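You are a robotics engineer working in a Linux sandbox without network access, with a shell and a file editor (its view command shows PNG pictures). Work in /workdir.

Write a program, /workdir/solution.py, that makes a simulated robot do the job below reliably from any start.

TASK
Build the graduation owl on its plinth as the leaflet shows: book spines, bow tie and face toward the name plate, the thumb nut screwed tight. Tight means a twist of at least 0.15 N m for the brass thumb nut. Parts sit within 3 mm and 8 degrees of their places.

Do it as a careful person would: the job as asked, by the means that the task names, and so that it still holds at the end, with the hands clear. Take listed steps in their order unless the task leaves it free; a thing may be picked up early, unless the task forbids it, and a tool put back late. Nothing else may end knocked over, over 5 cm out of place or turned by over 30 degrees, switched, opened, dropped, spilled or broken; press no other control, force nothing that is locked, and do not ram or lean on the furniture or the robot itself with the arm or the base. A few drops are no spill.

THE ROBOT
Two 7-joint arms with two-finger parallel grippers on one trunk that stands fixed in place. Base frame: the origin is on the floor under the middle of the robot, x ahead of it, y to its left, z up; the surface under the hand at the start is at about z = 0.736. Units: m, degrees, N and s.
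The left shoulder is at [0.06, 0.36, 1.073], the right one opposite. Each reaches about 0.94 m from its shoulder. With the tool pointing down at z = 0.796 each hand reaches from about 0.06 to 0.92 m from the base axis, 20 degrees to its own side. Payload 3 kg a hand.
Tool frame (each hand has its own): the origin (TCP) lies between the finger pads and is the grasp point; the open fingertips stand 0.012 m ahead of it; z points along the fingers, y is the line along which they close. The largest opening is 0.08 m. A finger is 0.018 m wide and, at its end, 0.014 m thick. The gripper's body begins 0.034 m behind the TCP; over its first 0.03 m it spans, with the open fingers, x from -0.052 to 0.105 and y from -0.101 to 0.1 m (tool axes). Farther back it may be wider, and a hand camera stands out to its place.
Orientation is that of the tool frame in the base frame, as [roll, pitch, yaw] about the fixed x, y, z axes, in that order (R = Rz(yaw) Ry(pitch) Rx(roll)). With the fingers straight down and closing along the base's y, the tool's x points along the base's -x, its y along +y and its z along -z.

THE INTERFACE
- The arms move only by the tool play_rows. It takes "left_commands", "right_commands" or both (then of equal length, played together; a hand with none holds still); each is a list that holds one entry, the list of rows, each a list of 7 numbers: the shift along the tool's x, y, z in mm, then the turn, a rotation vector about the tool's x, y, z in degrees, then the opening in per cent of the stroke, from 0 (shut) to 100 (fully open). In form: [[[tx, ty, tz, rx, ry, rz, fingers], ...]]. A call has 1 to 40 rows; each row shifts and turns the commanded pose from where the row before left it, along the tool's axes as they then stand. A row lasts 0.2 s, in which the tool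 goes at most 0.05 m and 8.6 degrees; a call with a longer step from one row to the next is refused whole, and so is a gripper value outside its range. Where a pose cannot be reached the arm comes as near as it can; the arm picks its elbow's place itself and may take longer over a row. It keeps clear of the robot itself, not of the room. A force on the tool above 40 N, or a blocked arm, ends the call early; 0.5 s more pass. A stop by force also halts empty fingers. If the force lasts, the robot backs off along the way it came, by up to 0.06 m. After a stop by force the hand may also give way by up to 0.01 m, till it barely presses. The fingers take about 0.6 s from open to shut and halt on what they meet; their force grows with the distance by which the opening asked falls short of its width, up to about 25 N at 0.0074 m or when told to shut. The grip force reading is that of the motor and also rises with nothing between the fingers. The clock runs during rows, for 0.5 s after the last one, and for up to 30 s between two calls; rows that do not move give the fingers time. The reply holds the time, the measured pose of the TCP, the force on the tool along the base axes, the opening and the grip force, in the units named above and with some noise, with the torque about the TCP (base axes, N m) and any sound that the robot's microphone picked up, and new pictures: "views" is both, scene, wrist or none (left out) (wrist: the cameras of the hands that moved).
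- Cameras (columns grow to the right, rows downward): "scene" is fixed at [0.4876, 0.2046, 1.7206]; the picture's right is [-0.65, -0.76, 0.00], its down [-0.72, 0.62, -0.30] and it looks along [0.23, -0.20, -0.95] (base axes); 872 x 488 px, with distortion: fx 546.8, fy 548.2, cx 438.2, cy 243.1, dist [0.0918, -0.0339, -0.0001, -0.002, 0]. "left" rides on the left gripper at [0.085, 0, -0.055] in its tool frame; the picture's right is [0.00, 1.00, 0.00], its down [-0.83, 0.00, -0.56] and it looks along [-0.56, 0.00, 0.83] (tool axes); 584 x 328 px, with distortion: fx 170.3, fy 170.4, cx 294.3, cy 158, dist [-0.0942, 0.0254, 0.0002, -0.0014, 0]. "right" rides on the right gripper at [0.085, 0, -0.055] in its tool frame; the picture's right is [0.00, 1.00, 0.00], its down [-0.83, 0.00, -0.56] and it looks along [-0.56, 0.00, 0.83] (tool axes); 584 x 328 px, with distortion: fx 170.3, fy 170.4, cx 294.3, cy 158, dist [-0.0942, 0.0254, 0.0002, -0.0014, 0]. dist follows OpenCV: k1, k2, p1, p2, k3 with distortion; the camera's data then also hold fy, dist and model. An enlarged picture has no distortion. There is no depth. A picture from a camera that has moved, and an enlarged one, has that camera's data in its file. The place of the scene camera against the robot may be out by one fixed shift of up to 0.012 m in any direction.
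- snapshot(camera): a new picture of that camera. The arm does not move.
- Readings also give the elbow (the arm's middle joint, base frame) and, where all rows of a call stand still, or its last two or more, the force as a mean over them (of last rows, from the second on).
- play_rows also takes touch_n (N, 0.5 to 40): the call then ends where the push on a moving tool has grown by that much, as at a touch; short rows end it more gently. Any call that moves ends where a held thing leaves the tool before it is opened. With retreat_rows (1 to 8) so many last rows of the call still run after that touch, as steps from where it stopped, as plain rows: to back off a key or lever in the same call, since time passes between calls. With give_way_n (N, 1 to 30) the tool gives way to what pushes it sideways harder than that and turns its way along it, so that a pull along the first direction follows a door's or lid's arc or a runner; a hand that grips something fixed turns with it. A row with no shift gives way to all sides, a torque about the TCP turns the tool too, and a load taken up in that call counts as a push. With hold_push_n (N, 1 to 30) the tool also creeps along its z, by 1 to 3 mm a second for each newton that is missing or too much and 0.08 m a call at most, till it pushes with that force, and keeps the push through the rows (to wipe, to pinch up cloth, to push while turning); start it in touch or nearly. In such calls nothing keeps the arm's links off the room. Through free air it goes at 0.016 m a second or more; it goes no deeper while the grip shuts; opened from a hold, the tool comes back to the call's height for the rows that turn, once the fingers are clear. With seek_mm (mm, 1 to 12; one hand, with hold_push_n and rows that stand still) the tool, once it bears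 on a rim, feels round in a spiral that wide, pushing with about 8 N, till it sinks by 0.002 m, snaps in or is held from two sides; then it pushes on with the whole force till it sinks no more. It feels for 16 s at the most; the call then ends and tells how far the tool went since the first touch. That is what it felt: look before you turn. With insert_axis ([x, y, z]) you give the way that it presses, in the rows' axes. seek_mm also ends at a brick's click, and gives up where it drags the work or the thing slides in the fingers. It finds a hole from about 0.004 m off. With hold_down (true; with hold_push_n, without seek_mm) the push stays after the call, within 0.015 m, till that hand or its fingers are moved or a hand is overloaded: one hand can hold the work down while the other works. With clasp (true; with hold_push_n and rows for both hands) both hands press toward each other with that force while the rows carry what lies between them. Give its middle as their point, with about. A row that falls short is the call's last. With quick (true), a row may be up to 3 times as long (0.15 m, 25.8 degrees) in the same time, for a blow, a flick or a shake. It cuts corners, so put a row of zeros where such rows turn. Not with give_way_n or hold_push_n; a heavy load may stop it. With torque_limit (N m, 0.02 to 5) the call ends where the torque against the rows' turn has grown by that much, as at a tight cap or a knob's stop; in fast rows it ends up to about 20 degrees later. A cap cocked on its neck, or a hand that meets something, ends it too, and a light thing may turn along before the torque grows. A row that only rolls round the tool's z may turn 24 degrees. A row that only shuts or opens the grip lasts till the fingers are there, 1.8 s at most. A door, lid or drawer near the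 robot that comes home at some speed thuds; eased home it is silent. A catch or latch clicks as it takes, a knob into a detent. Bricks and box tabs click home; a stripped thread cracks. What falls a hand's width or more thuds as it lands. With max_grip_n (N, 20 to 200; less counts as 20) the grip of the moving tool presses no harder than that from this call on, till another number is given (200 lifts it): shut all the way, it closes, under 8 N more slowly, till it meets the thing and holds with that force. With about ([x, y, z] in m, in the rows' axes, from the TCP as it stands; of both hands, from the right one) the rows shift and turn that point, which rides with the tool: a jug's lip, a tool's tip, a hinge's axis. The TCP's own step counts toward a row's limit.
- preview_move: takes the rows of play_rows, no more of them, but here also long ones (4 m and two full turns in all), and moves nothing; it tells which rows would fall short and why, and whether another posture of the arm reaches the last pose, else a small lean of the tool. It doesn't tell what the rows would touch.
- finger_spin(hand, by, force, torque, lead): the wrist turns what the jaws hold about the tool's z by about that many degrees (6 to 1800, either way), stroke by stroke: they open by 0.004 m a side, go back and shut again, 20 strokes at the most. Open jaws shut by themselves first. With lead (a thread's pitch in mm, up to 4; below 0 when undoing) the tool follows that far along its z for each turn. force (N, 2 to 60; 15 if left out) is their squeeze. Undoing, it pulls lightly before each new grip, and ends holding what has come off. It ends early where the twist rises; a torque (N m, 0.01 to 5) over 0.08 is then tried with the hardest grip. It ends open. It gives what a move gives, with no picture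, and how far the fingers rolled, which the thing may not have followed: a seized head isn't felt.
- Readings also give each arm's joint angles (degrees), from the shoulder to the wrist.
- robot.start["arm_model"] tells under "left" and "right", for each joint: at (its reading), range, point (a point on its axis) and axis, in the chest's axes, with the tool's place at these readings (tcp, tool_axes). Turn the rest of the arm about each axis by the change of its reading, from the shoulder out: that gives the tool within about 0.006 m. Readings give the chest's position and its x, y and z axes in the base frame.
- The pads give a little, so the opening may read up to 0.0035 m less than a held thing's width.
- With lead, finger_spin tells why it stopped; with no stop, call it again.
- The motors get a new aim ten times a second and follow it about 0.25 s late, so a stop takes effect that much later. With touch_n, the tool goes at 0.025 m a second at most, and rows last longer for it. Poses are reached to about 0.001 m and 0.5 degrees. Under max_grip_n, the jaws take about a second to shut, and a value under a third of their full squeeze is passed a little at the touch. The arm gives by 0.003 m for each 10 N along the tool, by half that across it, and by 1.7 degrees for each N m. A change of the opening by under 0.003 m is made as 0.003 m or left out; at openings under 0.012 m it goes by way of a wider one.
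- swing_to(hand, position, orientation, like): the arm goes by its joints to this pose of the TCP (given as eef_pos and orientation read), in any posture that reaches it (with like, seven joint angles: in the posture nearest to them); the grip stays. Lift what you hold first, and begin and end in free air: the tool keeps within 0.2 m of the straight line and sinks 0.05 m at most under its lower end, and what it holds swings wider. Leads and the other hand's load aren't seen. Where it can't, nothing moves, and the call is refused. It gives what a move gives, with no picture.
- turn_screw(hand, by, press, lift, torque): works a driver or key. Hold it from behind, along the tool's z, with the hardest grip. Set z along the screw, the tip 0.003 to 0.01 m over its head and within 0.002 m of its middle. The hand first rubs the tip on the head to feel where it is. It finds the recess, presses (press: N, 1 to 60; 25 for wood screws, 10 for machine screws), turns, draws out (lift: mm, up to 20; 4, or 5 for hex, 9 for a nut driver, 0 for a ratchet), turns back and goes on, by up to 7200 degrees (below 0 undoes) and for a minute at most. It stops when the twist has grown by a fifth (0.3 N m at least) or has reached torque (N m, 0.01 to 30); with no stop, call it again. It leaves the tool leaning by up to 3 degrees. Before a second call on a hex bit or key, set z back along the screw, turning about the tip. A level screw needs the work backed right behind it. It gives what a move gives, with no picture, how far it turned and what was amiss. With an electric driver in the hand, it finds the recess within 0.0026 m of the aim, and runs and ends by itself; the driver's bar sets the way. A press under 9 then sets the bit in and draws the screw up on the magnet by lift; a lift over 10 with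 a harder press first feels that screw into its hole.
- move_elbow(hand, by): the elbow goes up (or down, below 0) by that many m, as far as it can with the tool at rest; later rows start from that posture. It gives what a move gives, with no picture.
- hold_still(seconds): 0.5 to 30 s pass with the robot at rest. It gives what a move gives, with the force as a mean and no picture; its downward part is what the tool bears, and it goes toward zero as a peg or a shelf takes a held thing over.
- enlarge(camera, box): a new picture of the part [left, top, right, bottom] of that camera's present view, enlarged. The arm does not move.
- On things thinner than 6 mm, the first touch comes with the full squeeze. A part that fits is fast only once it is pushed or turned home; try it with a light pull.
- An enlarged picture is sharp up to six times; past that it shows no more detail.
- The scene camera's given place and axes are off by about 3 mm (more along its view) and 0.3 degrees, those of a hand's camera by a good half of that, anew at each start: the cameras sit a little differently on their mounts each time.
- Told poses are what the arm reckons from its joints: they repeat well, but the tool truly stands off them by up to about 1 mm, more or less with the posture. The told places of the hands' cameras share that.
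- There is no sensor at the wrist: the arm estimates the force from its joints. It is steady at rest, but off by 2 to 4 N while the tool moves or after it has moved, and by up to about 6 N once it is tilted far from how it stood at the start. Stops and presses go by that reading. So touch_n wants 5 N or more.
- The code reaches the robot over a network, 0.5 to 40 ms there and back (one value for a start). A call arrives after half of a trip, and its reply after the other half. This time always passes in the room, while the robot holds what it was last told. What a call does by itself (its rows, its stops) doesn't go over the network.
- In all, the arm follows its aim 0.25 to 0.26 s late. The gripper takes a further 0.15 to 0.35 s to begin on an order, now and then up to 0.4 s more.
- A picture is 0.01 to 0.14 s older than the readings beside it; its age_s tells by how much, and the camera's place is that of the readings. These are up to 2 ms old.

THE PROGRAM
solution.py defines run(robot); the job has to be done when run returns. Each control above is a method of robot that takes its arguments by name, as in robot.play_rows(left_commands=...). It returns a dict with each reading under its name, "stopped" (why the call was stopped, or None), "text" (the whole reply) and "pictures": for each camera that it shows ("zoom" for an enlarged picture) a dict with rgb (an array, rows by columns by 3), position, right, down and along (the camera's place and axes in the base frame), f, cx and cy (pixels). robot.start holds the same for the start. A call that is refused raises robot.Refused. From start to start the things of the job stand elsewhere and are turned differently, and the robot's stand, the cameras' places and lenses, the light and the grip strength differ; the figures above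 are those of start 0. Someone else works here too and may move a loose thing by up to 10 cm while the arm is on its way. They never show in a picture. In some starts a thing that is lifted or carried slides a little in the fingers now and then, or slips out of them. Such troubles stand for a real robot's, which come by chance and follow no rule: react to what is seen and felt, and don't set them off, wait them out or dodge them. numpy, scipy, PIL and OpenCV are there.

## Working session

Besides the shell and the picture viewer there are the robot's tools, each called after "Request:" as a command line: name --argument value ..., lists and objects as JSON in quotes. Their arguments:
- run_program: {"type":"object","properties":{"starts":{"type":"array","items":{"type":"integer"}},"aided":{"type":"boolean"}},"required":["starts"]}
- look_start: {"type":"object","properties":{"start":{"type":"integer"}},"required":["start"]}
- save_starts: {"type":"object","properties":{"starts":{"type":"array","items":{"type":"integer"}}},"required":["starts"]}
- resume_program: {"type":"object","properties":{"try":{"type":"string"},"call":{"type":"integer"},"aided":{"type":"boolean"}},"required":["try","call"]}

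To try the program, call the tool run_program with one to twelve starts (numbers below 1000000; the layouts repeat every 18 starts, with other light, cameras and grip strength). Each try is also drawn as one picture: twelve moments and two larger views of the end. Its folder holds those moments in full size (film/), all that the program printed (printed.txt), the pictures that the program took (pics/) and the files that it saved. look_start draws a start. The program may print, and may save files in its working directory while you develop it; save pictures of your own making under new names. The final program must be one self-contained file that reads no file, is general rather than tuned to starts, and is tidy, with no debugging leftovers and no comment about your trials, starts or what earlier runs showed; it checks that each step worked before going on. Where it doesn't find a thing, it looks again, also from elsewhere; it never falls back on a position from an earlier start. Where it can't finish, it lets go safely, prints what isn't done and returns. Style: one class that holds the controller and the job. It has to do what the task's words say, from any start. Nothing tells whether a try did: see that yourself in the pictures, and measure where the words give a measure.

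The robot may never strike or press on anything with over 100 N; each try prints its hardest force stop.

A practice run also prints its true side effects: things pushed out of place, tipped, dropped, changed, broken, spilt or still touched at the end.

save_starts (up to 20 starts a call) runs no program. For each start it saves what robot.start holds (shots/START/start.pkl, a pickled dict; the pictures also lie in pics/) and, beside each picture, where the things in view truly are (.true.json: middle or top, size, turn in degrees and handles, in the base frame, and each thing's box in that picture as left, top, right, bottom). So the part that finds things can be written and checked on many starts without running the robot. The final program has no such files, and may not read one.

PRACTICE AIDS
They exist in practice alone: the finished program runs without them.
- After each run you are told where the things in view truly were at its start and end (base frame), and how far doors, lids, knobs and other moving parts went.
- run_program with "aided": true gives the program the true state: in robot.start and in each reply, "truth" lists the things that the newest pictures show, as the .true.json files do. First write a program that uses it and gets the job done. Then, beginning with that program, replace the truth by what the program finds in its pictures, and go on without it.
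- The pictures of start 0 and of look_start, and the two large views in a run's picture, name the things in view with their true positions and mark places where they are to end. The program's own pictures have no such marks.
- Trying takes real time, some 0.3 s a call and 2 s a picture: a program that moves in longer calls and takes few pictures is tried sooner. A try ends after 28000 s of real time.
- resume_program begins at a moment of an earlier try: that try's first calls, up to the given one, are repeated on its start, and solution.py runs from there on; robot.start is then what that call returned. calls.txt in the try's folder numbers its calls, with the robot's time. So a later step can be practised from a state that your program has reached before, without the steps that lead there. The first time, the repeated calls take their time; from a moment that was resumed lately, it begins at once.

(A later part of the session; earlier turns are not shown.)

```bash
cd /workdir; cat dev.py tmp/devsol.py tmp/s.sh tmp/lg.sh tmp/k.sh tmp/ed.py tmp/case.py build.sh
```

```text
"""Development wrapper: logs, compares with truth, saves overlays."""
import sys,os,time,pickle,traceback
sys.path[:0]=['/workdir','/workdir/tmp']
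import owl
from owl import *
from data import NAMES,draw,dif
np.set_printoptions(precision=1,suppress=True,linewidth=200)
class Spy:
    def __init__(s,robot,log): s.r=robot;s.start=robot.start;s.Refused=robot.Refused;s.truth={};s.log=log;s.n=0;s.t=0;s.note(robot.start)
    def note(s,r):
        T={}
        for t in r.get('truth') or []:
            if t['name'] in NAMES: T.setdefault(NAMES[t['name']],[]).append(t)
        s.truth.update(T); s.t=r.get('t',s.t)
        if 'left_joint angles' in r: vars(s).setdefault('joints',[]).append((s.n,r['left_joint angles'],r['right_joint angles']))
    def __getattr__(s,name):
        def f(**k):
            r=getattr(s.r,name)(**k);s.n+=1;s.note(r)
            extra=[l[:230] for l in r['text'].split('\n') if l and not l.startswith(('left_','right_','chest','t:','stops so far','hardest press')) and 'joints allow' not in l]
            if name not in('snapshot','enlarge') and (extra or r['stopped']): s.log('!!',name,extra or r['stopped'],r.get(k.get('hand','')+'_joint angles',''))
            return r
        return f
def fmt(p):
    if not isinstance(p,np.ndarray) or p.shape!=(4,4):
        if isinstance(p,Record) and hasattr(p,'width'):
            g=p.pose;return f"grip(z{g[:3,2]} x{g[:3,0]} at{g[:3,3]*1000})"
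        if isinstance(p,Record) and hasattr(p,'cost'): return ' '.join(f'{k}={fmt(v)}' for k,v in vars(p).items())
        if isinstance(p,(float,np.floating)): return f'{p:.2f}'
        if isinstance(p,(list,Record)): return '..'
        return str(p)
    return f"({p[0,3]*1e3:.1f},{p[1,3]*1e3:.1f},{p[2,3]*1e3:.1f} y{np.degrees(np.arctan2(p[1,0],p[0,0])):.1f} t{np.degrees(np.arccos(np.clip(p[2,2],-1,1))):.1f})"
class Dev(OwlBuilder):
    depth=0
    def __init__(s,robot):
        s.f=open('log.txt','w');s.t0=time.time();s.k=0;s.cases=[];s.store={};os.makedirs('ov',exist_ok=True)
        super().__init__(Spy(robot,s.log))
        cfg=eval(open('/workdir/tmp/cfg.txt').read());s.rng=np.random.default_rng();s.drops=[n for n in SEATS if s.rng.random()<cfg.get(n,cfg['p'])]
    def log(s,*a): print(f'{s.robot.n:4d} {s.robot.t:4.0f}'+' '*s.depth,*a,file=s.f,flush=True)
    def err(s,name):
        T=s.robot.truth.get(name.replace('second ',''))
        if not T or name not in s.known or name=='leaflet': return ''
        p=s.known[name];m=placed(p,SHAPES[name].middle[None])[0];t=min(T,key=lambda t:norm(t['centre']-m));sym=SYMMETRY.get(name,360)
        e=(m-t['centre'])*1000
        return f"err[{e[0]:.1f} {e[1]:.1f} {e[2]:.1f} y{(np.degrees(np.arctan2(p[1,0],p[0,0]))-t['yaw']+sym/2)%sym-sym/2:.0f} T{t['tilt']}]"
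    def case(s,kind,name,views,guess):
        if not views or name not in s.known: return ''
        s.k+=1
        for v in views:
            if not hasattr(v,'key'): v.key=len(s.store);s.store[v.key]=(0,dict(vars(v),rgb=cv2.imencode('.jpg',np.uint8(np.clip(v.rgb*160,0,255)))[1],maps={},screens=[([q.corners for q in f.solids],p) for f,p in v.screens]))
        s.cases.append(dict(k=s.k,kind=kind,name=name,views=[v.key for v in views],guess=guess,known=dict(s.known),built=dict(s.built),truth=dict(s.robot.truth),held=s.held and dict(vars(s.held)),tools={h:s.tool(h) for h in HANDS},z=s.table.z))
        ims=[draw(v,[(SHAPES[name],s.known[name])],s.things(name)) for v in views[-4:]]
        from mont import mont
        mont(ims,f'ov/{s.k:03d}.jpg',min(2,len(ims)))
        q=grade(SHAPES[name],s.known[name],views,s.things(name),[.05]*6,.001)[0]
        for v in views: v.maps={}
        return f'#{s.k} q{q:.2f}'
    def measure(s,name,views,*a,**k):
        g=s.known[name]
        try: return super().measure(name,views,*a,**k)
        finally: s.log('measure',name,s.case('measure',name,views,g),fmt(s.known[name]),'moved',dif(s.known[name],g),s.err(name))
    def close_up(s,hand,name,*a):
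        v=super().close_up(hand,name,*a);s.recent=getattr(s,'recent',[])[-3:]+[v];return v
    def check_grasp(s,*a,**k):
        h=s.held;b=h.pose;g=h.prior;r='FAIL'
        try: r=super().check_grasp(*a,**k);return r
        finally: s.log('grasp',r,s.case('grasp',h.name,s.recent[-1:],g),'moved',dif(h.pose,b),fmt(s.known[h.name]),s.err(h.name),f'op{s.opening(h.hand):.1f}')
    def examine(s,name,*a):
        g=s.known[name];s.recent=[];q=super().examine(name,*a);s.log('examine',name,s.case('examine',name,s.recent,g),fmt(s.known.get(name)),s.err(name));return q
    def identify(s,views):
        t=time.time();r=super().identify(views);s.log('identify',f'{time.time()-t:.0f}s z{s.table.z:.4f} wall{s.wall:.2f}','doubt',r,'missing',[n for n in SHAPES if n not in s.known],s.case('survey','plinth',views,None))
        s.log('  ',' '.join(n[:4]+s.err(n)[3:] for n in s.known));return r
    def rel(s):
        T=s.robot.truth
        if 'plinth' not in T: return ''
        return ' '.join(f"{n[:3]}{(T[n][0]['yaw']-T['plinth'][0]['yaw']+m/2)%m-m/2:.0f}" for n,m in(('collar',360),('head',360),('mortarboard',90),('tassel',360),('nut',360)))+f" h{(T['nut'][0]['centre'][2]-T['plinth'][0]['centre'][2])*1e3:.0f} "+s.err('plinth')
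    def calibrate(s,hand):
        super().calibrate(hand);s.log('calibrate',hand,s.arms[hand].offset*1000)
    def follow(s,hand,path,*a,**k):
        h=s.held
        if h and len(path)>3 and h.name in s.drops and s.rng.random()<.6:
            s.drops.remove(h.name);n=s.rng.integers(2,len(path)+1);super().follow(hand,path[:n],*a,**k);s.log('INJECT DROP',h.name,fmt(s.known[h.name]))
            s.arms[hand].jaws=min(80,h.width+6);s.play(hand,[[*s.rng.normal(0,4,2),0,0,s.rng.normal(0,2),0]]*4);s.arms[hand].aim=s.tool(hand);s.arms[hand].jaws=0;s.play(hand,[STILL]*4);path=[]
        r=super().follow(hand,path,*a,**k)
        if not r: s.log('follow FAILED',hand,fmt(s.tool(hand)),'aim',fmt(path[-1]) if len(path) else '',s.reading[hand+'_joint angles'],s.reading[hand+'_ft_force'])
        return r
    def outlook(s,*a):
        s.quiet=1;c=super().outlook(*a);s.quiet=0;s.outl=getattr(s,'outl',[])+[round(c)];return c
    def bring_in_reach(s,*a):
        s.outl=[];t=time.time()
        try: return super().bring_in_reach(*a)
        finally: s.log('BRING_IN_REACH done',s.outl)
    def save(s):
        pickle.dump(dict(joints=s.robot.joints,cases=s.cases,views={k:v[1] for k,v in s.store.items()}),open('cases.pkl','wb'))
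        s.log('END real',round(time.time()-s.t0),'built',len(s.built))
def traced(name,before=False):
    def f(s,*a,**k):
        t=time.time()
        if before: s.log(name.upper(),*map(fmt,a))
        s.depth+=1
        try: r=getattr(OwlBuilder,name)(s,*a,**k)
        except Exception as e:
            if not hasattr(e,'seen'): e.seen=1;s.log('RAISED',repr(e),[f'{x.name}:{x.lineno}' for x in traceback.extract_tb(e.__traceback__) if 'owl.py' in x.filename])
            raise
        finally: s.depth-=1
        if not before and not s.quiet: s.log(name,*map(fmt,a[name=='lower':][:1]),'->',fmt(r),f'{time.time()-t:.0f}s',*([s.rel(),fmt(s.tool(a[0]))] if name=='follow_owl' else []))
        return r
    if hasattr(OwlBuilder,name): setattr(Dev,name,f)
for n in('plan','lower','follow_owl','nip_up'): traced(n)
owl.OwlBuilder.quiet=0
for n in('add','survey','put_down','mount','recover','tighten','set_aside','unwind','inspect','clear_way','shift_to','fish_out'): traced(n,True)
KEEP=('owl','handled','sites','tight','arms','chest','known','built','held','table','wall','clutter','seats')
def persist(s,step,*names):
    pickle.dump({k:getattr(s,k) for k in KEEP},open(f'state{s.robot.n}.pkl','wb'));return OwlBuilder.persist(s,step,*names)
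Dev.persist=persist
def run(robot,job='build',state=None):
    if state: robot.start.setdefault('arm_model',{})
    d=Dev(robot)
    if state: vars(d).update(pickle.load(open(state,'rb')))
    try: getattr(d,job)() if isinstance(job,str) else job(d)
    finally: d.save()
import sys; sys.path.insert(0,'/workdir')
from dev import run
# short story of a run
sh /workdir/tmp/lg.sh $1 400 | grep -v "plan plinth\|move_elbow\|measure \|grasp True\|lower \|RECOVER\|MOUNT\|calibrate\|follow_owl\| leaf \|finger_spin" | sed 's/grip=grip([^)]*)//; s/hand=//; s/RuntimeError//; s/ -> / /; s/out of reach, approached as far as the arm can: //' | cut -c1-${2:-150}
cat /workdir/runs/$1*/log.txt | grep -v "play_rows \[.hardest" | sed 's/goal=([^)]*)//; s/  */ /g; s/\[ /[/g; s/ \]/]/g; s/; the commanded pose[^]]*//; s/(the readings[^)]*)//' | cut -c1-${2:-220}
# lines around each trouble
sh /workdir/tmp/lg.sh $1 400 | sed 's/grip=grip//; s/hand=//; s/out of reach, approached as far as the arm can: //; s/RuntimeError//' | grep -v "move_elbow\| leaf \|RECOVER\|SURVEY" | grep -B${2:-3} "RAISED" | cut -c1-${3:-200}
import os
os.chdir('/workdir/src')
def sub(f,a,b):
    s=open(f).read(); assert a in s,(f,a); open(f,'w').write(s.replace(a,b))
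def between(f,a,b,new):
    s=open(f).read(); i=s.index(a); j=s.index(b,i+1) if b else len(s); open(f,'w').write(s[:i]+new+s[j:])
def build(): os.system('sh /workdir/build.sh')
from data import *
import glob
def load(run):
    d=glob.glob(f'/workdir/runs/{run}*')[0]
    D=pickle.load(open(d+'/cases.pkl','rb'));D['by']={c['k']:c for c in D['cases']}
    import json
    D['raw']={}
    for f in sorted(glob.glob(d+'/pics/*zoom.json')):
        j=json.load(open(f));D['raw'].setdefault(round(j['f']),[]).append(dict(j,file=f[:-4]+'png'))
    D['whole']=[dict(json.load(open(f)),file=f[:-4]+'png') for h in HANDS for f in sorted(glob.glob(d+f'/pics/*{h}.json'))]
    return D
def pic(j): return dict(j,rgb=cv2.imread(j['file'])[...,::-1].copy())
def num(j): return int(j['file'].split('/')[-1].split('_')[0])
def pano(D,v):
    Zs={num(j):j for L in D['raw'].values() for j in L};sharp=v['f']==360
    L=[j for j in D['whole'] if norm(v['position']-j['position'])<.006 and norm(v['axes'][2]-j['along'])<.0002 and (not sharp or all(num(j)-k in Zs for k in range(1,7)))]
    if L: j=L[0];return panorama(pic(j),[pic(Zs[num(j)-k]) for k in range(1,7) if sharp])
def raw(D,v):
    L=[j for k in(-1,0,1) for j in D['raw'].get(round(v['f'])+k,[]) if norm(v['centre']-(j['cx'],j['cy']))<.3 and norm(v['position']-j['position'])<.006 and norm(v['axes'][2]-j['along'])<.0003]
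    return min(L,key=lambda j:norm(v['axes'][2]-j['along'])+norm(v['axes'][0]-j['right'])) if L else None
def views(D,c):
    out=[]
    for i in c['views']:
        v=dict(D['views'][i]);v['rgb']=cv2.imdecode(v['rgb'],1).astype(np.float32)/160;v['maps']={}
        v['screens']=[(shape(*[solid('any',q*1000,0) for q in f]),p) for f,p in v['screens']]
        j=raw(D,v)
        if j: v['rgb']=make_view(dict(j,rgb=unclipped(cv2.imread(j['file'])[...,::-1])),tint=v['tint']).rgb;v['file']=j['file']
        if v['size'][0] in(1404,663) and (p:=pano(D,v)): v['rgb']=make_view(p,tint=v['tint']).rgb
        v['palette']=GLARE if v['palette'][0,1]>10 else PALETTE
        out.append(Record(**v))
    return out
def others(c,*but): return [(SHAPES[n],p) for n,p in c['known'].items() if n!=c['name'] and n not in but]
def builder(c,left=.33):
    st=pickle.load(open('/workdir/shots/0/start.pkl','rb'))
    b=OwlBuilder(Record(start=st,Refused=KeyError));b.reading=dict(st);b.known=dict(c['known']);b.built=dict(c['built']);b.held=c['held'] and Record(**c['held'])
    for h in HANDS:
        a=b.arms[h];a.picture=st['pictures'][h];cam=np.eye(4);cam[:3]=np.transpose([a.picture[k] for k in ("right","down","along","position")]);a.mount=inv(b.tool(h))@cam
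        b.reading[h+'_eef_pos']=c['tools'][h][:3,3];b.reading[h+'_orientation']=Rotation.from_matrix(c['tools'][h][:3,:3]).as_euler('xyz',degrees=True);a.aim=b.tool(h)
    if b.held: b.reading[b.held.hand+'_opening']=b.held.width/1000;b.arms[b.held.hand].jaws=0
    b.table=Record(z=c['z'],left=left,bare=(GRID[...,0]>.52)&(GRID[...,0]<.95)&(abs(GRID[...,1])<.33))
    b.sites=[p[:2,3] for n,p in b.known.items() if n!='leaflet'];b.wall=max(.55,max(p[1] for p in b.sites)+.25);b.handled=set(b.built)
    b.owl=owl_shape(b.built)
    return b
def states(run): return sorted(glob.glob(f'/workdir/runs/{run}/state*.pkl'),key=lambda f:int(f.split('state')[-1][:-4]))
def restored(run,k,cls=OwlBuilder):
    st=pickle.load(open('/workdir/shots/0/start.pkl','rb'));b=cls(Record(start=st,Refused=KeyError));b.reading=dict(st)
    vars(b).update(pickle.load(open(states(run)[k],'rb')))
    if not b.sites: b.sites=[p[:2,3] for n,p in b.known.items() if n!='leaflet']
    return b
def survey_views(run,b,nums,op=80):
    """survey views from the pictures with these numbers"""
    import json
    V=[]
    for n in nums:
        f=[x for h in HANDS for x in glob.glob(f'/workdir/runs/{run}/pics/{n:03d}_{h}.json')][0];h='left' if 'left' in f else 'right'
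        P=lambda f:pic(dict(json.load(open(f)),file=f[:-4]+'png'))
        w=P(f);p=panorama(w,[P(f'/workdir/runs/{run}/pics/{n-k:03d}_zoom.json') for k in range(1,7)])
        cam=np.eye(4);cam[:3]=np.transpose([w[k] for k in ("right","down","along","position")]);a=b.arms[h];tool=cam@inv(a.mount)
        V.append(make_view(p,tool[:3,:3]@a.offset,[(fingers_shape(op),tool)],a.tint))
    return V
cd /workdir && cat src/[a-z]_*.py > owl.py
```

```bash
cd /workdir; sh build.sh; cp owl.py solution.py; df -h /workdir | tail -1; du -sh runs; ls runs | tail -5
```

```text
/dev/vda        252G  7.9G   74G  10% /
5.6G	runs
031_start7
031_start8
032_start39
032_start40
032_start45
```

Request:
run_program --starts '[1000,1001,1002,1003,1004,1005]'

```text
start 1000: the program ran to its end; ended at 2996 s after 2075 calls; force stops 0; side effects: none; picture: runs/033_start1000/film.png
truly, at the start (base frame, m): owl plinth middle [0.585, 0.225, 0.831], turned 124.0 degrees; red wooden book middle [0.712, 0.18, 0.741], turned -90.0 degrees; green wooden book middle [0.611, 0.376, 0.741], turned 163.0 degrees; blue wooden book middle [0.796, 0.079, 0.741], turned -115.0 degrees; owl body middle [0.758, 0.359, 0.759], turned 98.0 degrees; owl wing middle [0.841, -0.025, 0.756], turned 39.0 degrees; owl wing middle [0.748, 0.266, 0.756], turned 31.0 degrees; bow tie collar middle [0.885, -0.155, 0.739], turned -72.0 degrees; owl head middle [0.803, 0.181, 0.753], turned 76.0 degrees; mortarboard middle [0.726, -0.125, 0.741], turned -115.0 degrees; gold tassel middle [0.686, -0.021, 0.769], turned -85.0 degrees; brass thumb nut middle [0.598, -0.104, 0.741], turned 78.0 degrees; sticker box middle [0.587, -0.435, 0.746], turned -86.0 degrees; raisin box middle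 [0.585, -0.34, 0.746], turned -89.0 degrees
truly, at the end (base frame, m): owl plinth middle [0.585, 0.225, 0.831], turned 124.0 degrees; red wooden book middle [0.586, 0.225, 0.755], turned 123.0 degrees; green wooden book middle [0.586, 0.225, 0.771], turned 124.0 degrees; blue wooden book middle [0.585, 0.225, 0.787], turned 124.0 degrees; owl body middle [0.585, 0.225, 0.821], turned 123.0 degrees; owl wing middle [0.599, 0.204, 0.827], turned -56.0 degrees; owl wing middle [0.572, 0.246, 0.827], turned 123.0 degrees; bow tie collar middle [0.885, -0.155, 0.739], turned -72.0 degrees; owl head middle [0.664, 0.106, 0.753], turned 150.0 degrees; mortarboard middle [0.718, 0.266, 0.741], turned -180.0 degrees; gold tassel middle [0.757, -0.123, 0.738], turned 15.0 degrees; brass thumb nut middle [0.66, 0.35, 0.741], turned 97.0 degrees; raisin box middle [0.585, -0.34, 0.746], turned -89.0 degrees; sticker box middle [0.587, -0.435, 0.746], turned -86.0 degrees; crayon box middle [0.583, -0.245, 0.746], turned -92.0 degrees
Trouble: no grip takes the collar to its place.
Trouble: no grip takes the collar to its place.
Trouble: no grip takes the collar to its place.
Trouble: no grip takes the collar to its place.
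Trouble: the nut is not where it was.
Trouble: no grip takes the collar to its place.
Trouble: no grip takes the collar to its place.
Trouble: no grip takes the collar to its place.
Trouble: no grip takes the collar to its place.
Trouble: no grip takes the collar to its place.
Trouble: no grip takes the collar to its place.
Trouble: no grip takes the collar to its place.
Not done: collar, head, mortarboard, tassel, nut.

start 1001: the program ran to its end; ended at 1568 s after 1622 calls; force stops 0; side effects: ow wing2 on the floor; picture: runs/033_start1001/film.png
truly, at the start (base frame, m): owl plinth middle [0.643, -0.081, 0.842], turned 179.0 degrees; red wooden book middle [0.638, 0.092, 0.751], turned 120.0 degrees; green wooden book middle [0.622, 0.241, 0.751], turned -30.0 degrees; blue wooden book middle [0.901, 0.217, 0.751], turned -174.0 degrees; owl body middle [0.749, 0.214, 0.769], turned -100.0 degrees; owl wing middle [0.603, -0.245, 0.766], turned -171.0 degrees; owl wing middle [0.759, 0.031, 0.766], turned -106.0 degrees; bow tie collar middle [0.594, -0.341, 0.749], turned -97.0 degrees; owl head middle [0.805, -0.054, 0.763], turned -124.0 degrees; mortarboard middle [0.849, -0.302, 0.751], turned 167.0 degrees; gold tassel middle [0.704, -0.182, 0.779], turned -91.0 degrees; brass thumb nut middle [0.796, -0.189, 0.751], turned 130.0 degrees; wing stand middle [0.669, -0.18, 0.772], turned -91.0 degrees; crayon box middle [0.588, -0.408, 0.756], turned -95.0 degrees; raisin box middle [0.585, -0.503, 0.756], turned -92.0 degrees; sticker box middle [0.582, -0.598, 0.756], turned -89.0 degrees
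truly, at the end (base frame, m): owl plinth middle [0.66, 0.075, 0.842], turned -120.0 degrees; red wooden book middle [0.659, 0.075, 0.765], turned -120.0 degrees; green wooden book middle [0.659, 0.075, 0.781], turned -120.0 degrees; blue wooden book middle [0.659, 0.075, 0.797], turned -120.0 degrees; owl body middle [0.659, 0.076, 0.831], turned -120.0 degrees; owl wing middle [0.603, -0.245, 0.766], turned -171.0 degrees; owl wing middle [0.215, -0.237, 0.013], turned 72.0 degrees; bow tie collar middle [0.594, -0.341, 0.749], turned -97.0 degrees; owl head middle [0.805, -0.054, 0.763], turned -124.0 degrees; mortarboard middle [0.849, -0.302, 0.751], turned 167.0 degrees; gold tassel middle [0.704, -0.182, 0.779], turned -91.0 degrees; brass thumb nut middle [0.796, -0.189, 0.751], turned 130.0 degrees; crayon box middle [0.588, -0.408, 0.756], turned -95.0 degrees; raisin box middle [0.585, -0.503, 0.756], turned -92.0 degrees; sticker box middle [0.582, -0.598, 0.756], turned -89.0 degrees; wing stand middle [0.669, -0.18, 0.772], turned -91.0 degrees
Trouble: the red book has slipped out of the hand.
Trouble: the red book has slipped out of the hand.
Trouble: the right forearm has no room.
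Trouble: the right forearm has no room.
Trouble: the right forearm has no room.
Trouble: the green book is not where it was.
Trouble: the wing has slipped out of the hand.
Trouble: the wing is not to be seen.
Trouble: the wing is not to be seen.
Trouble: the wing is not to be seen.
Trouble: the wing is not to be seen.
Trouble: the wing is not to be seen.
Trouble: the wing is not to be seen.
Trouble: the wing is not to be seen.
Trouble: the wing is not to be seen.
Trouble: the wing is not to be seen.
Trouble: the wing is not to be seen.
Trouble: the wing is not to be seen.
Not done: wing, second wing, collar, head, mortarboard, tassel, nut.

start 1002: the program ran to its end; ended at 1174 s after 529 calls; force stops 0; side effects: none; picture: runs/033_start1002/film.png
truly, at the start (base frame, m): owl plinth middle [0.7, 0.295, 0.845], turned -151.0 degrees; red wooden book middle [0.802, 0.497, 0.755], turned 100.0 degrees; green wooden book middle [0.662, 0.513, 0.755], turned -171.0 degrees; blue wooden book middle [0.683, 0.412, 0.755], turned 141.0 degrees; owl body middle [0.578, 0.423, 0.773], turned 81.0 degrees; owl wing middle [0.607, 0.057, 0.77], turned -92.0 degrees; owl wing middle [0.762, 0.01, 0.77], turned -85.0 degrees; bow tie collar middle [0.9, 0.148, 0.753], turned -128.0 degrees; owl head middle [0.883, 0.238, 0.767], turned 5.0 degrees; mortarboard middle [0.689, 0.004, 0.755], turned -47.0 degrees; gold tassel middle [0.797, 0.172, 0.783], turned -81.0 degrees; brass thumb nut middle [0.67, 0.098, 0.754], turned -90.0 degrees; crayon box middle [0.66, -0.159, 0.76], turned -86.0 degrees; wing stand middle [0.762, 0.168, 0.776], turned -81.0 degrees; raisin box middle [0.671, -0.253, 0.76], turned -83.0 degrees; sticker box middle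 [0.682, -0.347, 0.76], turned -80.0 degrees
truly, at the end (base frame, m): owl plinth middle [0.83, 0.373, 0.845], turned -114.0 degrees; red wooden book middle [0.83, 0.373, 0.769], turned -114.0 degrees; green wooden book middle [0.831, 0.374, 0.785], turned -114.0 degrees; blue wooden book middle [0.831, 0.373, 0.801], turned -115.0 degrees; owl body middle [0.831, 0.374, 0.835], turned -115.0 degrees; owl wing middle [0.841, 0.396, 0.84], turned 65.0 degrees; owl wing middle [0.821, 0.351, 0.84], turned -115.0 degrees; bow tie collar middle [0.824, 0.377, 0.867], turned -116.0 degrees; owl head middle [0.828, 0.375, 0.893], turned -117.0 degrees; mortarboard middle [0.831, 0.373, 0.921], turned -27.0 degrees; gold tassel middle [0.814, 0.36, 0.919], turned -141.0 degrees; brass thumb nut middle [0.83, 0.373, 0.942], turned -36.0 degrees; sticker box middle [0.682, -0.347, 0.76], turned -80.0 degrees; raisin box middle [0.671, -0.253, 0.76], turned -83.0 degrees; crayon box middle [0.66, -0.159, 0.76], turned -86.0 degrees
The owl is built and its nut is tight.

start 1003: the program ran to its end; ended at 1261 s after 621 calls; force stops 0; side effects: none; picture: runs/033_start1003/film.png
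truly, at the start (base frame, m): owl plinth middle [0.751, 0.084, 0.843], turned -13.0 degrees; red wooden book middle [0.689, 0.24, 0.753], turned -160.0 degrees; green wooden book middle [0.901, 0.39, 0.753], turned 120.0 degrees; blue wooden book middle [0.622, 0.387, 0.753], turned 32.0 degrees; owl body middle [0.723, 0.338, 0.771], turned 166.0 degrees; owl wing middle [0.861, -0.146, 0.768], turned -51.0 degrees; owl wing middle [0.804, -0.069, 0.768], turned -129.0 degrees; bow tie collar middle [0.623, 0.105, 0.751], turned -75.0 degrees; owl head middle [0.816, 0.201, 0.765], turned 154.0 degrees; mortarboard middle [0.726, -0.147, 0.753], turned 30.0 degrees; gold tassel middle [0.753, -0.033, 0.781], turned -93.0 degrees; brass thumb nut middle [0.854, 0.066, 0.753], turned 101.0 degrees; crayon box middle [0.602, -0.254, 0.758], turned -94.0 degrees; raisin box middle [0.601, -0.349, 0.758], turned -91.0 degrees; wing stand middle [0.718, -0.03, 0.774], turned -93.0 degrees; sticker box middle [0.599, -0.444, 0.758], turned -88.0 degrees
truly, at the end (base frame, m): owl plinth middle [0.662, 0.286, 0.843], turned -51.0 degrees; red wooden book middle [0.662, 0.286, 0.767], turned -51.0 degrees; green wooden book middle [0.663, 0.286, 0.783], turned -51.0 degrees; blue wooden book middle [0.662, 0.286, 0.799], turned -51.0 degrees; owl body middle [0.662, 0.286, 0.833], turned -51.0 degrees; owl wing middle [0.678, 0.267, 0.838], turned -51.0 degrees; owl wing middle [0.646, 0.305, 0.838], turned 130.0 degrees; bow tie collar middle [0.656, 0.282, 0.865], turned -54.0 degrees; owl head middle [0.66, 0.284, 0.891], turned -56.0 degrees; mortarboard middle [0.662, 0.286, 0.919], turned -56.0 degrees; gold tassel middle [0.665, 0.266, 0.917], turned -83.0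 degrees; brass thumb nut middle [0.662, 0.286, 0.94], turned -139.0 degrees; raisin box middle [0.601, -0.349, 0.758], turned -91.0 degrees; sticker box middle [0.599, -0.444, 0.758], turned -88.0 degrees; crayon box middle [0.602, -0.254, 0.758], turned -94.0 degrees
Trouble: the green book has slipped out of the hand.
The owl is built and its nut is tight.

start 1004: the program ran to its end; ended at 1602 s after 940 calls; force stops 0; side effects: none; picture: runs/033_start1004/film.png
truly, at the start (base frame, m): owl plinth middle [0.722, 0.257, 0.832], turned 31.0 degrees; red wooden book middle [0.588, 0.158, 0.742], turned 143.0 degrees; green wooden book middle [0.656, 0.395, 0.742], turned 99.0 degrees; blue wooden book middle [0.866, 0.067, 0.742], turned -123.0 degrees; owl body middle [0.878, 0.385, 0.76], turned 76.0 degrees; owl wing middle [0.805, -0.113, 0.757], turned -170.0 degrees; owl wing middle [0.613, 0.304, 0.757], turned -7.0 degrees; bow tie collar middle [0.601, 0.023, 0.74], turned -147.0 degrees; owl head middle [0.775, 0.407, 0.754], turned -38.0 degrees; mortarboard middle [0.635, -0.141, 0.742], turned -107.0 degrees; gold tassel middle [0.766, 0.053, 0.77], turned -79.0 degrees; brass thumb nut middle [0.681, 0.16, 0.741], turned -173.0 degrees; crayon box middle [0.603, -0.272, 0.747], turned -92.0 degrees; wing stand middle [0.731, 0.047, 0.763], turned -79.0 degrees; raisin box middle [0.604, -0.367, 0.747], turned -89.0 degrees; gift tray middle [0.832, -0.364, 0.749], turned -89.0 degrees
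truly, at the end (base frame, m): owl plinth middle [0.76, 0.299, 0.832], turned 84.0 degrees; red wooden book middle [0.76, 0.3, 0.756], turned 84.0 degrees; green wooden book middle [0.76, 0.299, 0.772], turned 84.0 degrees; blue wooden book middle [0.76, 0.3, 0.788], turned 85.0 degrees; owl body middle [0.76, 0.3, 0.822], turned 85.0 degrees; owl wing middle [0.762, 0.324, 0.827], turned 86.0 degrees; owl wing middle [0.758, 0.275, 0.827], turned -95.0 degrees; bow tie collar middle [0.767, 0.298, 0.854], turned 79.0 degrees; owl head middle [0.763, 0.299, 0.88], turned 79.0 degrees; mortarboard middle [0.76, 0.299, 0.908], turned -101.0 degrees; gold tassel middle [0.771, 0.317, 0.906], turned 58.0 degrees; brass thumb nut middle [0.76, 0.299, 0.929], turned 51.0 degrees; raisin box middle [0.604, -0.367, 0.747], turned -89.0 degrees; sticker box middle [0.606, -0.462, 0.747], turned -86.0 degrees; crayon box middle [0.603, -0.272, 0.747], turned -92.0 degrees
Trouble: the wing is not where it was.
Trouble: no grip takes the blue book to its place.
Trouble: the second wing is not to be seen.
Trouble: the hand has no room to set the tassel down.
The owl is built and its nut is tight.

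start 1005: the program ran to its end; ended at 1404 s after 653 calls; force stops 0; side effects: none; picture: runs/033_start1005/film.png
truly, at the start (base frame, m): owl plinth middle [0.753, 0.026, 0.839], turned -147.0 degrees; red wooden book middle [0.645, 0.176, 0.748], turned -172.0 degrees; green wooden book middle [0.639, 0.282, 0.748], turned -122.0 degrees; blue wooden book middle [0.819, 0.184, 0.748], turned 12.0 degrees; owl body middle [0.753, 0.273, 0.766], turned 25.0 degrees; owl wing middle [0.601, -0.109, 0.764], turned -25.0 degrees; owl wing middle [0.625, -0.23, 0.764], turned -178.0 degrees; bow tie collar middle [0.616, 0.074, 0.746], turned -124.0 degrees; owl head middle [0.93, 0.253, 0.76], turned -130.0 degrees; mortarboard middle [0.838, -0.241, 0.748], turned -97.0 degrees; gold tassel middle [0.778, -0.122, 0.776], turned -91.0 degrees; brass thumb nut middle [0.873, -0.119, 0.748], turned 107.0 degrees; crayon box middle [0.636, -0.365, 0.753], turned -89.0 degrees; raisin box middle [0.642, -0.46, 0.753], turned -86.0 degrees; sticker box middle [0.649, -0.555, 0.753], turned -83.0 degrees; wing stand middle [0.743, -0.121, 0.769], turned -91.0 degrees
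truly, at the end (base frame, m): owl plinth middle [0.741, 0.031, 0.839], turned -148.0 degrees; red wooden book middle [0.741, 0.031, 0.762], turned -148.0 degrees; green wooden book middle [0.741, 0.031, 0.778], turned -148.0 degrees; blue wooden book middle [0.741, 0.031, 0.794], turned -148.0 degrees; owl body middle [0.741, 0.031, 0.828], turned -148.0 degrees; owl wing middle [0.762, 0.045, 0.834], turned 32.0 degrees; owl wing middle [0.721, 0.018, 0.834], turned -147.0 degrees; bow tie collar middle [0.737, 0.038, 0.86], turned -148.0 degrees; owl head middle [0.74, 0.034, 0.886], turned -148.0 degrees; mortarboard middle [0.741, 0.031, 0.914], turned 122.0 degrees; gold tassel middle [0.721, 0.028, 0.912], turned -169.0 degrees; brass thumb nut middle [0.741, 0.031, 0.935], turned 71.0 degrees; crayon box middle [0.636, -0.365, 0.753], turned -89.0 degrees; raisin box middle [0.642, -0.46, 0.753], turned -86.0 degrees; sticker box middle [0.649, -0.555, 0.753], turned -83.0 degrees
Trouble: the nut does not come down the thread.
The owl is built and its nut is tight.
```

View /workdir/runs/033_start1000/film.png

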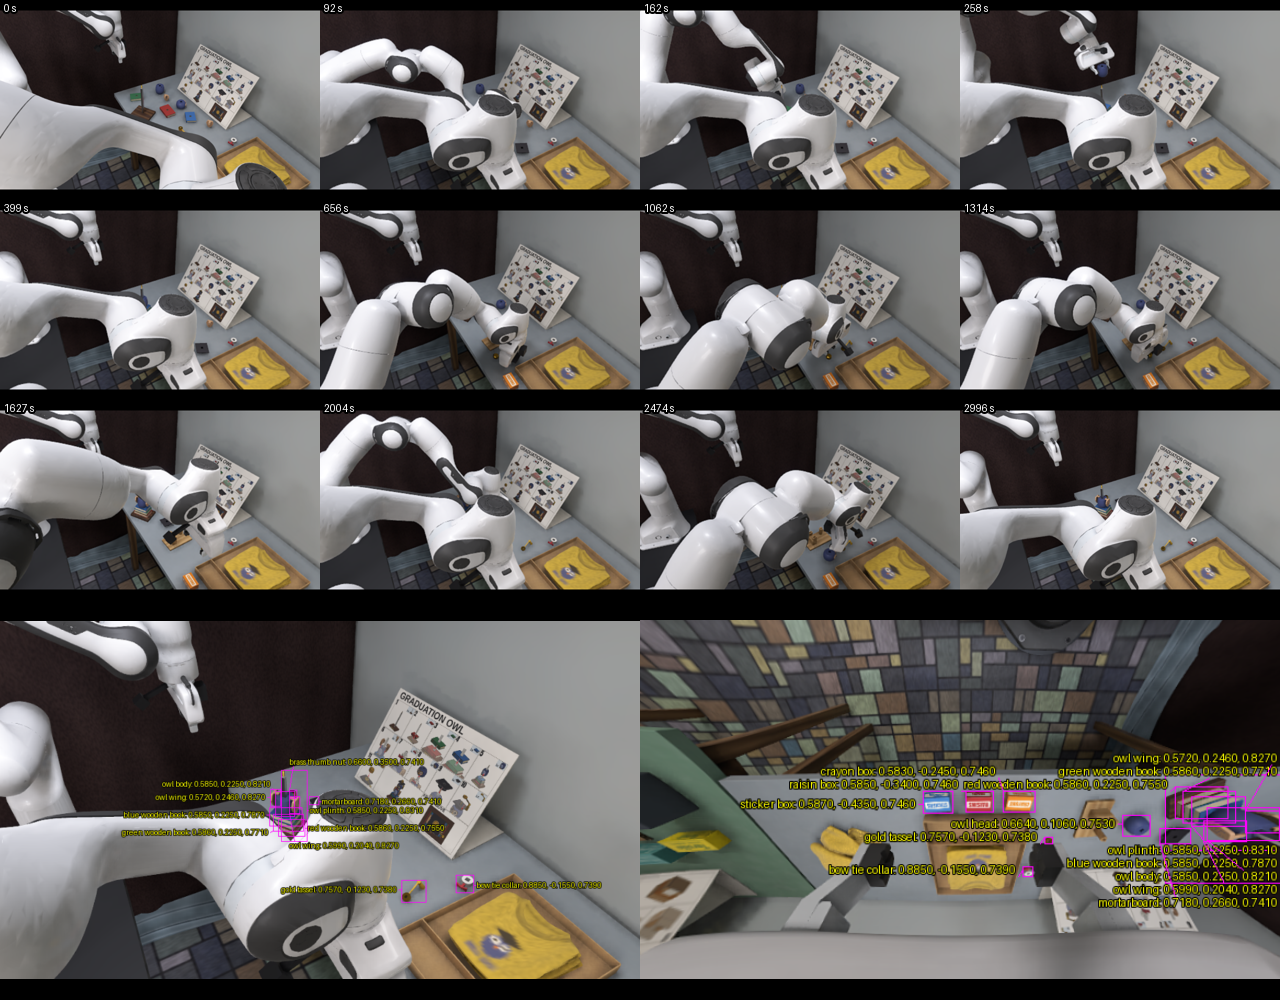

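```bash
cd /workdir; ls; ls tmp | tr '\n' ' '; ls start0 start0/pics; ls runs/033_start1000; head -30 runs/033_start1001/calls.txt
```

```text
__pycache__
build.sh
dev.py
lib.py
owl.py
pics
runs
shots
solution.py
src
start0
tmp
__pycache__ a.jpg b.jpg c.jpg case.py cfg.txt col.pkl col.py data.py dead devsol.py dims.py e1.py e2.py e20.py e21.py e22.py e3.py e4.py e5.py e6.py e7.py ed.py exp_phys.py f1.py f2.py f3.py g1.py g2.py h1.py h2.py h3.py h4.py h5.py i1.py i2.py i3.py i4.py j1.py j2.py j3.py j4.py j5.py j6.py j7.py k.sh k1.py k10.py k11.py k12.py k13.py k2.py k3.py k4.py k5.py k6.py k7.py k8.py k9.py lay lg.sh m.jpg m0.jpg m1.jpg m2.jpg m3.jpg maps.py mont.py o.jpg off.npy off.pkl p1.py prof.py r2.py rect.py reg.py reg2.py s.sh short.sh sim.py sim_drop.txt sim_move.txt sim_plain.txt src_019 src_030 src_031 sur.py sv.py t1.py t10.py t11.py t12.py t13.py t14.py t15.py t16.py t17.py t18.py t19.py t2.py t20.py t21.py t22.py t23.py t24.py t3.py t5.py t6.py t7.py t8.py t9.py top.txt tr.py v1.py v2.py why.py start0:
pics

start0/pics:
000_left.json
000_left.png
000_right.json
000_right.png
000_scene.json
000_scene.png
calls.txt
film
film.png
pics
printed.txt
solution.py
1 3.0 s play_rows
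2 5.3 s play_rows
3 6.8 s play_rows
4 6.8 s snapshot
5 6.8 s enlarge
6 8.7 s play_rows
7 8.7 s enlarge
8 8.7 s enlarge
9 8.7 s enlarge
10 8.7 s enlarge
11 8.8 s enlarge
12 8.8 s enlarge
13 8.8 s snapshot
14 11.8 s play_rows
15 11.8 s enlarge
16 11.8 s enlarge
17 11.8 s enlarge
18 11.8 s enlarge
19 11.8 s enlarge
20 11.9 s enlarge
21 11.9 s snapshot
22 15.6 s play_rows
23 18.3 s play_rows
24 20.0 s play_rows
25 20.0 s snapshot
26 20.1 s enlarge
27 21.9 s play_rows
28 21.9 s enlarge
29 21.9 s enlarge
30 21.9 s enlarge
```

```bash
cd /workdir; ls pics | head -30; ls runs | head -40 | tr '\n' ' '; grep -l -i "leaflet" tmp/*.py | tr '\n' ' '; cat shots/0/pics/*scene.true.json | head -c 3000
```

```text
002_start2 003_start2 004_start9 005_start9 006_start9 007_start9 009_start0 009_start1 009_start2 009_start3 009_start4 009_start5 010_start11 011_start9 012_start11 013_start11 014_start11 014_start9 015_start11 015_start9 016_start9 017_start9 018_start9 019_start0 019_start10 019_start11 019_start3 019_start4 019_start6 020_start19 020_start20 020_start23 020_start25 020_start26 020_start27 020_start30 020_start31 020_start32 020_start33 020_start34 tmp/case.py tmp/data.py tmp/e20.py tmp/e21.py tmp/e5.py tmp/e7.py tmp/f3.py tmp/g1.py tmp/h3.py tmp/h5.py tmp/i4.py tmp/j5.py tmp/j6.py tmp/sv.py tmp/t19.py tmp/t20.py tmp/t21.py tmp/t7.py {"time_s": 0.0, "things": [{"name": "owl plinth", "centre": [0.615, 0.029, 0.834], "size": [0.11, 0.085, 0.197], "yaw": -21.0, "tilt": 0, "foot_top_z": [0.736, 0.932], "box": [433, 255, 499, 313]}, {"name": "red wooden book", "centre": [0.643, 0.234, 0.744], "size": [0.084, 0.056, 0.016], "yaw": -7.0, "tilt": 0, "foot_top_z": [0.736, 0.752], "box": [340, 326, 370, 366]}, {"name": "green wooden book", "centre": [0.613, 0.331, 0.744], "size":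 [0.076, 0.054, 0.016], "yaw": 68.0, "tilt": 0, "foot_top_z": [0.736, 0.752], "box": [306, 387, 358, 433]}, {"name": "blue wooden book", "centre": [0.787, 0.116, 0.744], "size": [0.068, 0.052, 0.016], "yaw": 156.0, "tilt": 0, "foot_top_z": [0.736, 0.752], "box": [350, 231, 387, 275]}, {"name": "owl body", "centre": [0.742, 0.219, 0.762], "size": [0.055, 0.055, 0.052], "yaw": 13.0, "tilt": 0, "foot_top_z": [0.736, 0.788], "box": [321, 289, 354, 323]}, {"name": "owl wing", "centre": [0.828, -0.253, 0.759], "size": [0.021, 0.036, 0.047], "yaw": 24.0, "tilt": 0, "foot_top_z": [0.736, 0.782], "box": [492, 103, 508, 124]}, {"name": "owl wing", "centre": [0.802, -0.186, 0.759], "size": [0.021, 0.036, 0.047], "yaw": -113.0, "tilt": 0, "foot_top_z": [0.736, 0.782], "box": [479, 133, 492, 154]}, {"name": "bow tie collar", "centre": [0.608, -0.247, 0.742], "size": [0.028, 0.042, 0.012], "yaw": -14.0, "tilt": 0, "foot_top_z": [0.736, 0.748], "box": [565, 189, 590, 209]}, {"name": "owl head", "centre": [0.806, -0.014, 0.756], "size": [0.056, 0.062, 0.04], "yaw": -18.0, "tilt": 0, "foot_top_z": [0.736, 0.776], "box": [398, 185, 430, 216]}, {"name": "mortarboard", "centre": [0.838, -0.152, 0.744], "size": [0.056, 0.056, 0.016], "yaw": -77.0, "tilt": 0, "foot_top_z": [0.736, 0.752], "box": [439, 128, 479, 165]}, {"name": "gold tassel", "centre": [0.654, -0.133, 0.772], "size": [0.063, 0.021, 0.032], "yaw": -113.0, "tilt": 0, "foot_top_z": [0.756, 0.788], "box": [502, 206, 535, 222]}, {"name": "brass thumb nut", "centre": [0.727, 0.01, 0.743], "size": [0.025, 0.025, 0.015], "yaw": -4.0, "tilt": 0, "foot_top_z": [0.736, 0.751], "box": [426, 233, 440, 248]}, {"name": "crayon box", "centre": [0.571, -0.331, 0.749], "size": [0.06, 0.04, 0.026], "yaw": -97.0, "tilt": 0, "foot_top_z": [0.736,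 0.762], "box": [602, 166, 645, 205]}, {"name": "wing stand", "centre": [0.622, -0.118, 0.765], "size": [0.075, 0.13, 0.058], "yaw": -113.0, "tilt": 0, "foot_top_z": [0.736, 0.794], "box": [491, 201, 554, 277]}, {"name": "raisin box", "centre": [0.564, -0.426, 0.749], "size": [0.06, 0.04, 0.026], "yaw": -94.0, "tilt": 0, "foot_top_z": [0.736, 0.762], "box": [640, 139, 682, 177]}, {"name": "sticker box", "centre": [0.557, -0.521, 0.749], "size": [0.06, 0.04, 0.026], "yaw": -91.0, "tilt": 0, "foot_top_z": [0.736, 0.762], "box": [676, 111, 703, 150]}]}
```

```bash
cd /workdir; ls runs/002_start2/pics | head -40 | tr '\n' ' '; ls runs/003_start2/pics | head -30 | tr '\n' ' '; ls runs/033_start1005/film
```

```text
000_left.json 000_left.png 000_right.json 000_right.png 000_scene.json 000_scene.png 001_zoom.json 001_zoom.png 002_zoom.json 002_zoom.png 003_zoom.json 003_zoom.png 004_zoom.json 004_zoom.png 005_zoom.json 005_zoom.png 006_zoom.json 006_zoom.png 007_zoom.json 007_zoom.png 008_zoom.json 008_zoom.png 009_zoom.json 009_zoom.png 010_zoom.json 010_zoom.png 013_zoom.json 013_zoom.png 014_zoom.json 014_zoom.png 015_zoom.json 015_zoom.png 016_zoom.json 016_zoom.png 000_left.json 000_left.png 000_right.json 000_right.png 000_scene.json 000_scene.png 003_zoom.json 003_zoom.png 006_zoom.json 006_zoom.png 008_zoom.json 008_zoom.png 013_zoom.json 013_zoom.png 014_zoom.json 014_zoom.png 016_zoom.json 016_zoom.png 017_zoom.json 017_zoom.png 020_zoom.json 020_zoom.png 021_right.json 021_right.png 023_right.json 023_right.png 028_left.json 028_left.png 029_zoom.json 029_zoom.png 00_0s.png
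01_50s.png
02_89s.png
03_117s.png
04_173s.png
05_277s.png
06_386s.png
07_553s.png
08_800s.png
09_991s.png
10_1196s.png
11_1404s.png
```

View /workdir/start0/pics/000_scene.png

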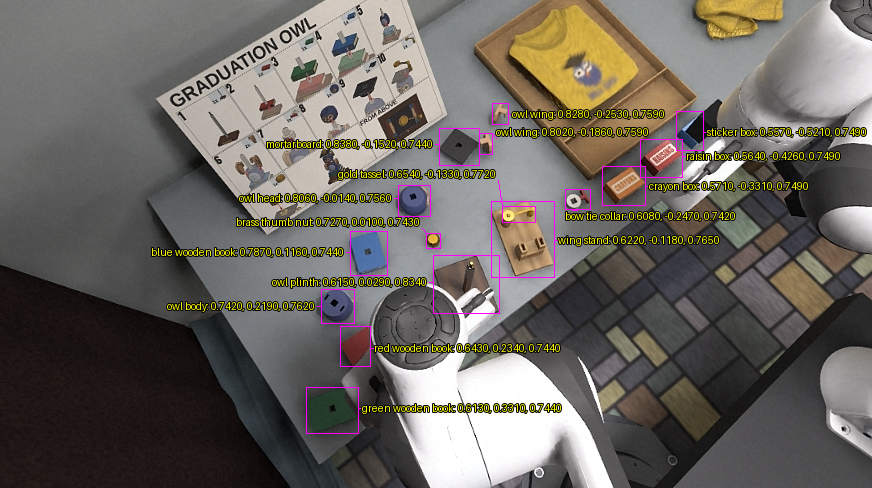

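```bash
cd /workdir; cat tmp/mont.py; python tmp/mont.py tmp/m.jpg 3 0.6 runs/002_start2/pics/00[1-9]_zoom.png runs/002_start2/pics/010_zoom.png runs/002_start2/pics/013_zoom.png runs/002_start2/pics/014_zoom.png
```

```text
import sys,cv2,numpy as np,os
def mont(fs,out,cols=2,scale=1):
    ims=[]
    for f in fs:
        im=cv2.imread(f) if isinstance(f,str) else f.copy()
        if scale!=1: im=cv2.resize(im,None,fx=scale,fy=scale,interpolation=cv2.INTER_AREA if scale<1 else cv2.INTER_CUBIC)
        if isinstance(f,str): cv2.putText(im,os.path.basename(f)[:-4],(4,14),0,.5,(0,255,255),1)
        ims.append(im)
    h=max(i.shape[0] for i in ims);w=max(i.shape[1] for i in ims)
    rows=(len(ims)+cols-1)//cols
    o=np.zeros((rows*h,cols*w,3),np.uint8)
    for k,im in enumerate(ims): o[k//cols*h:k//cols*h+im.shape[0],k%cols*w:k%cols*w+im.shape[1]]=im
    cv2.imwrite(out,o,[1,92] if out.endswith('jpg') else [])
if __name__=='__main__': mont(sys.argv[4:],sys.argv[1],int(sys.argv[2]),float(sys.argv[3]))
```

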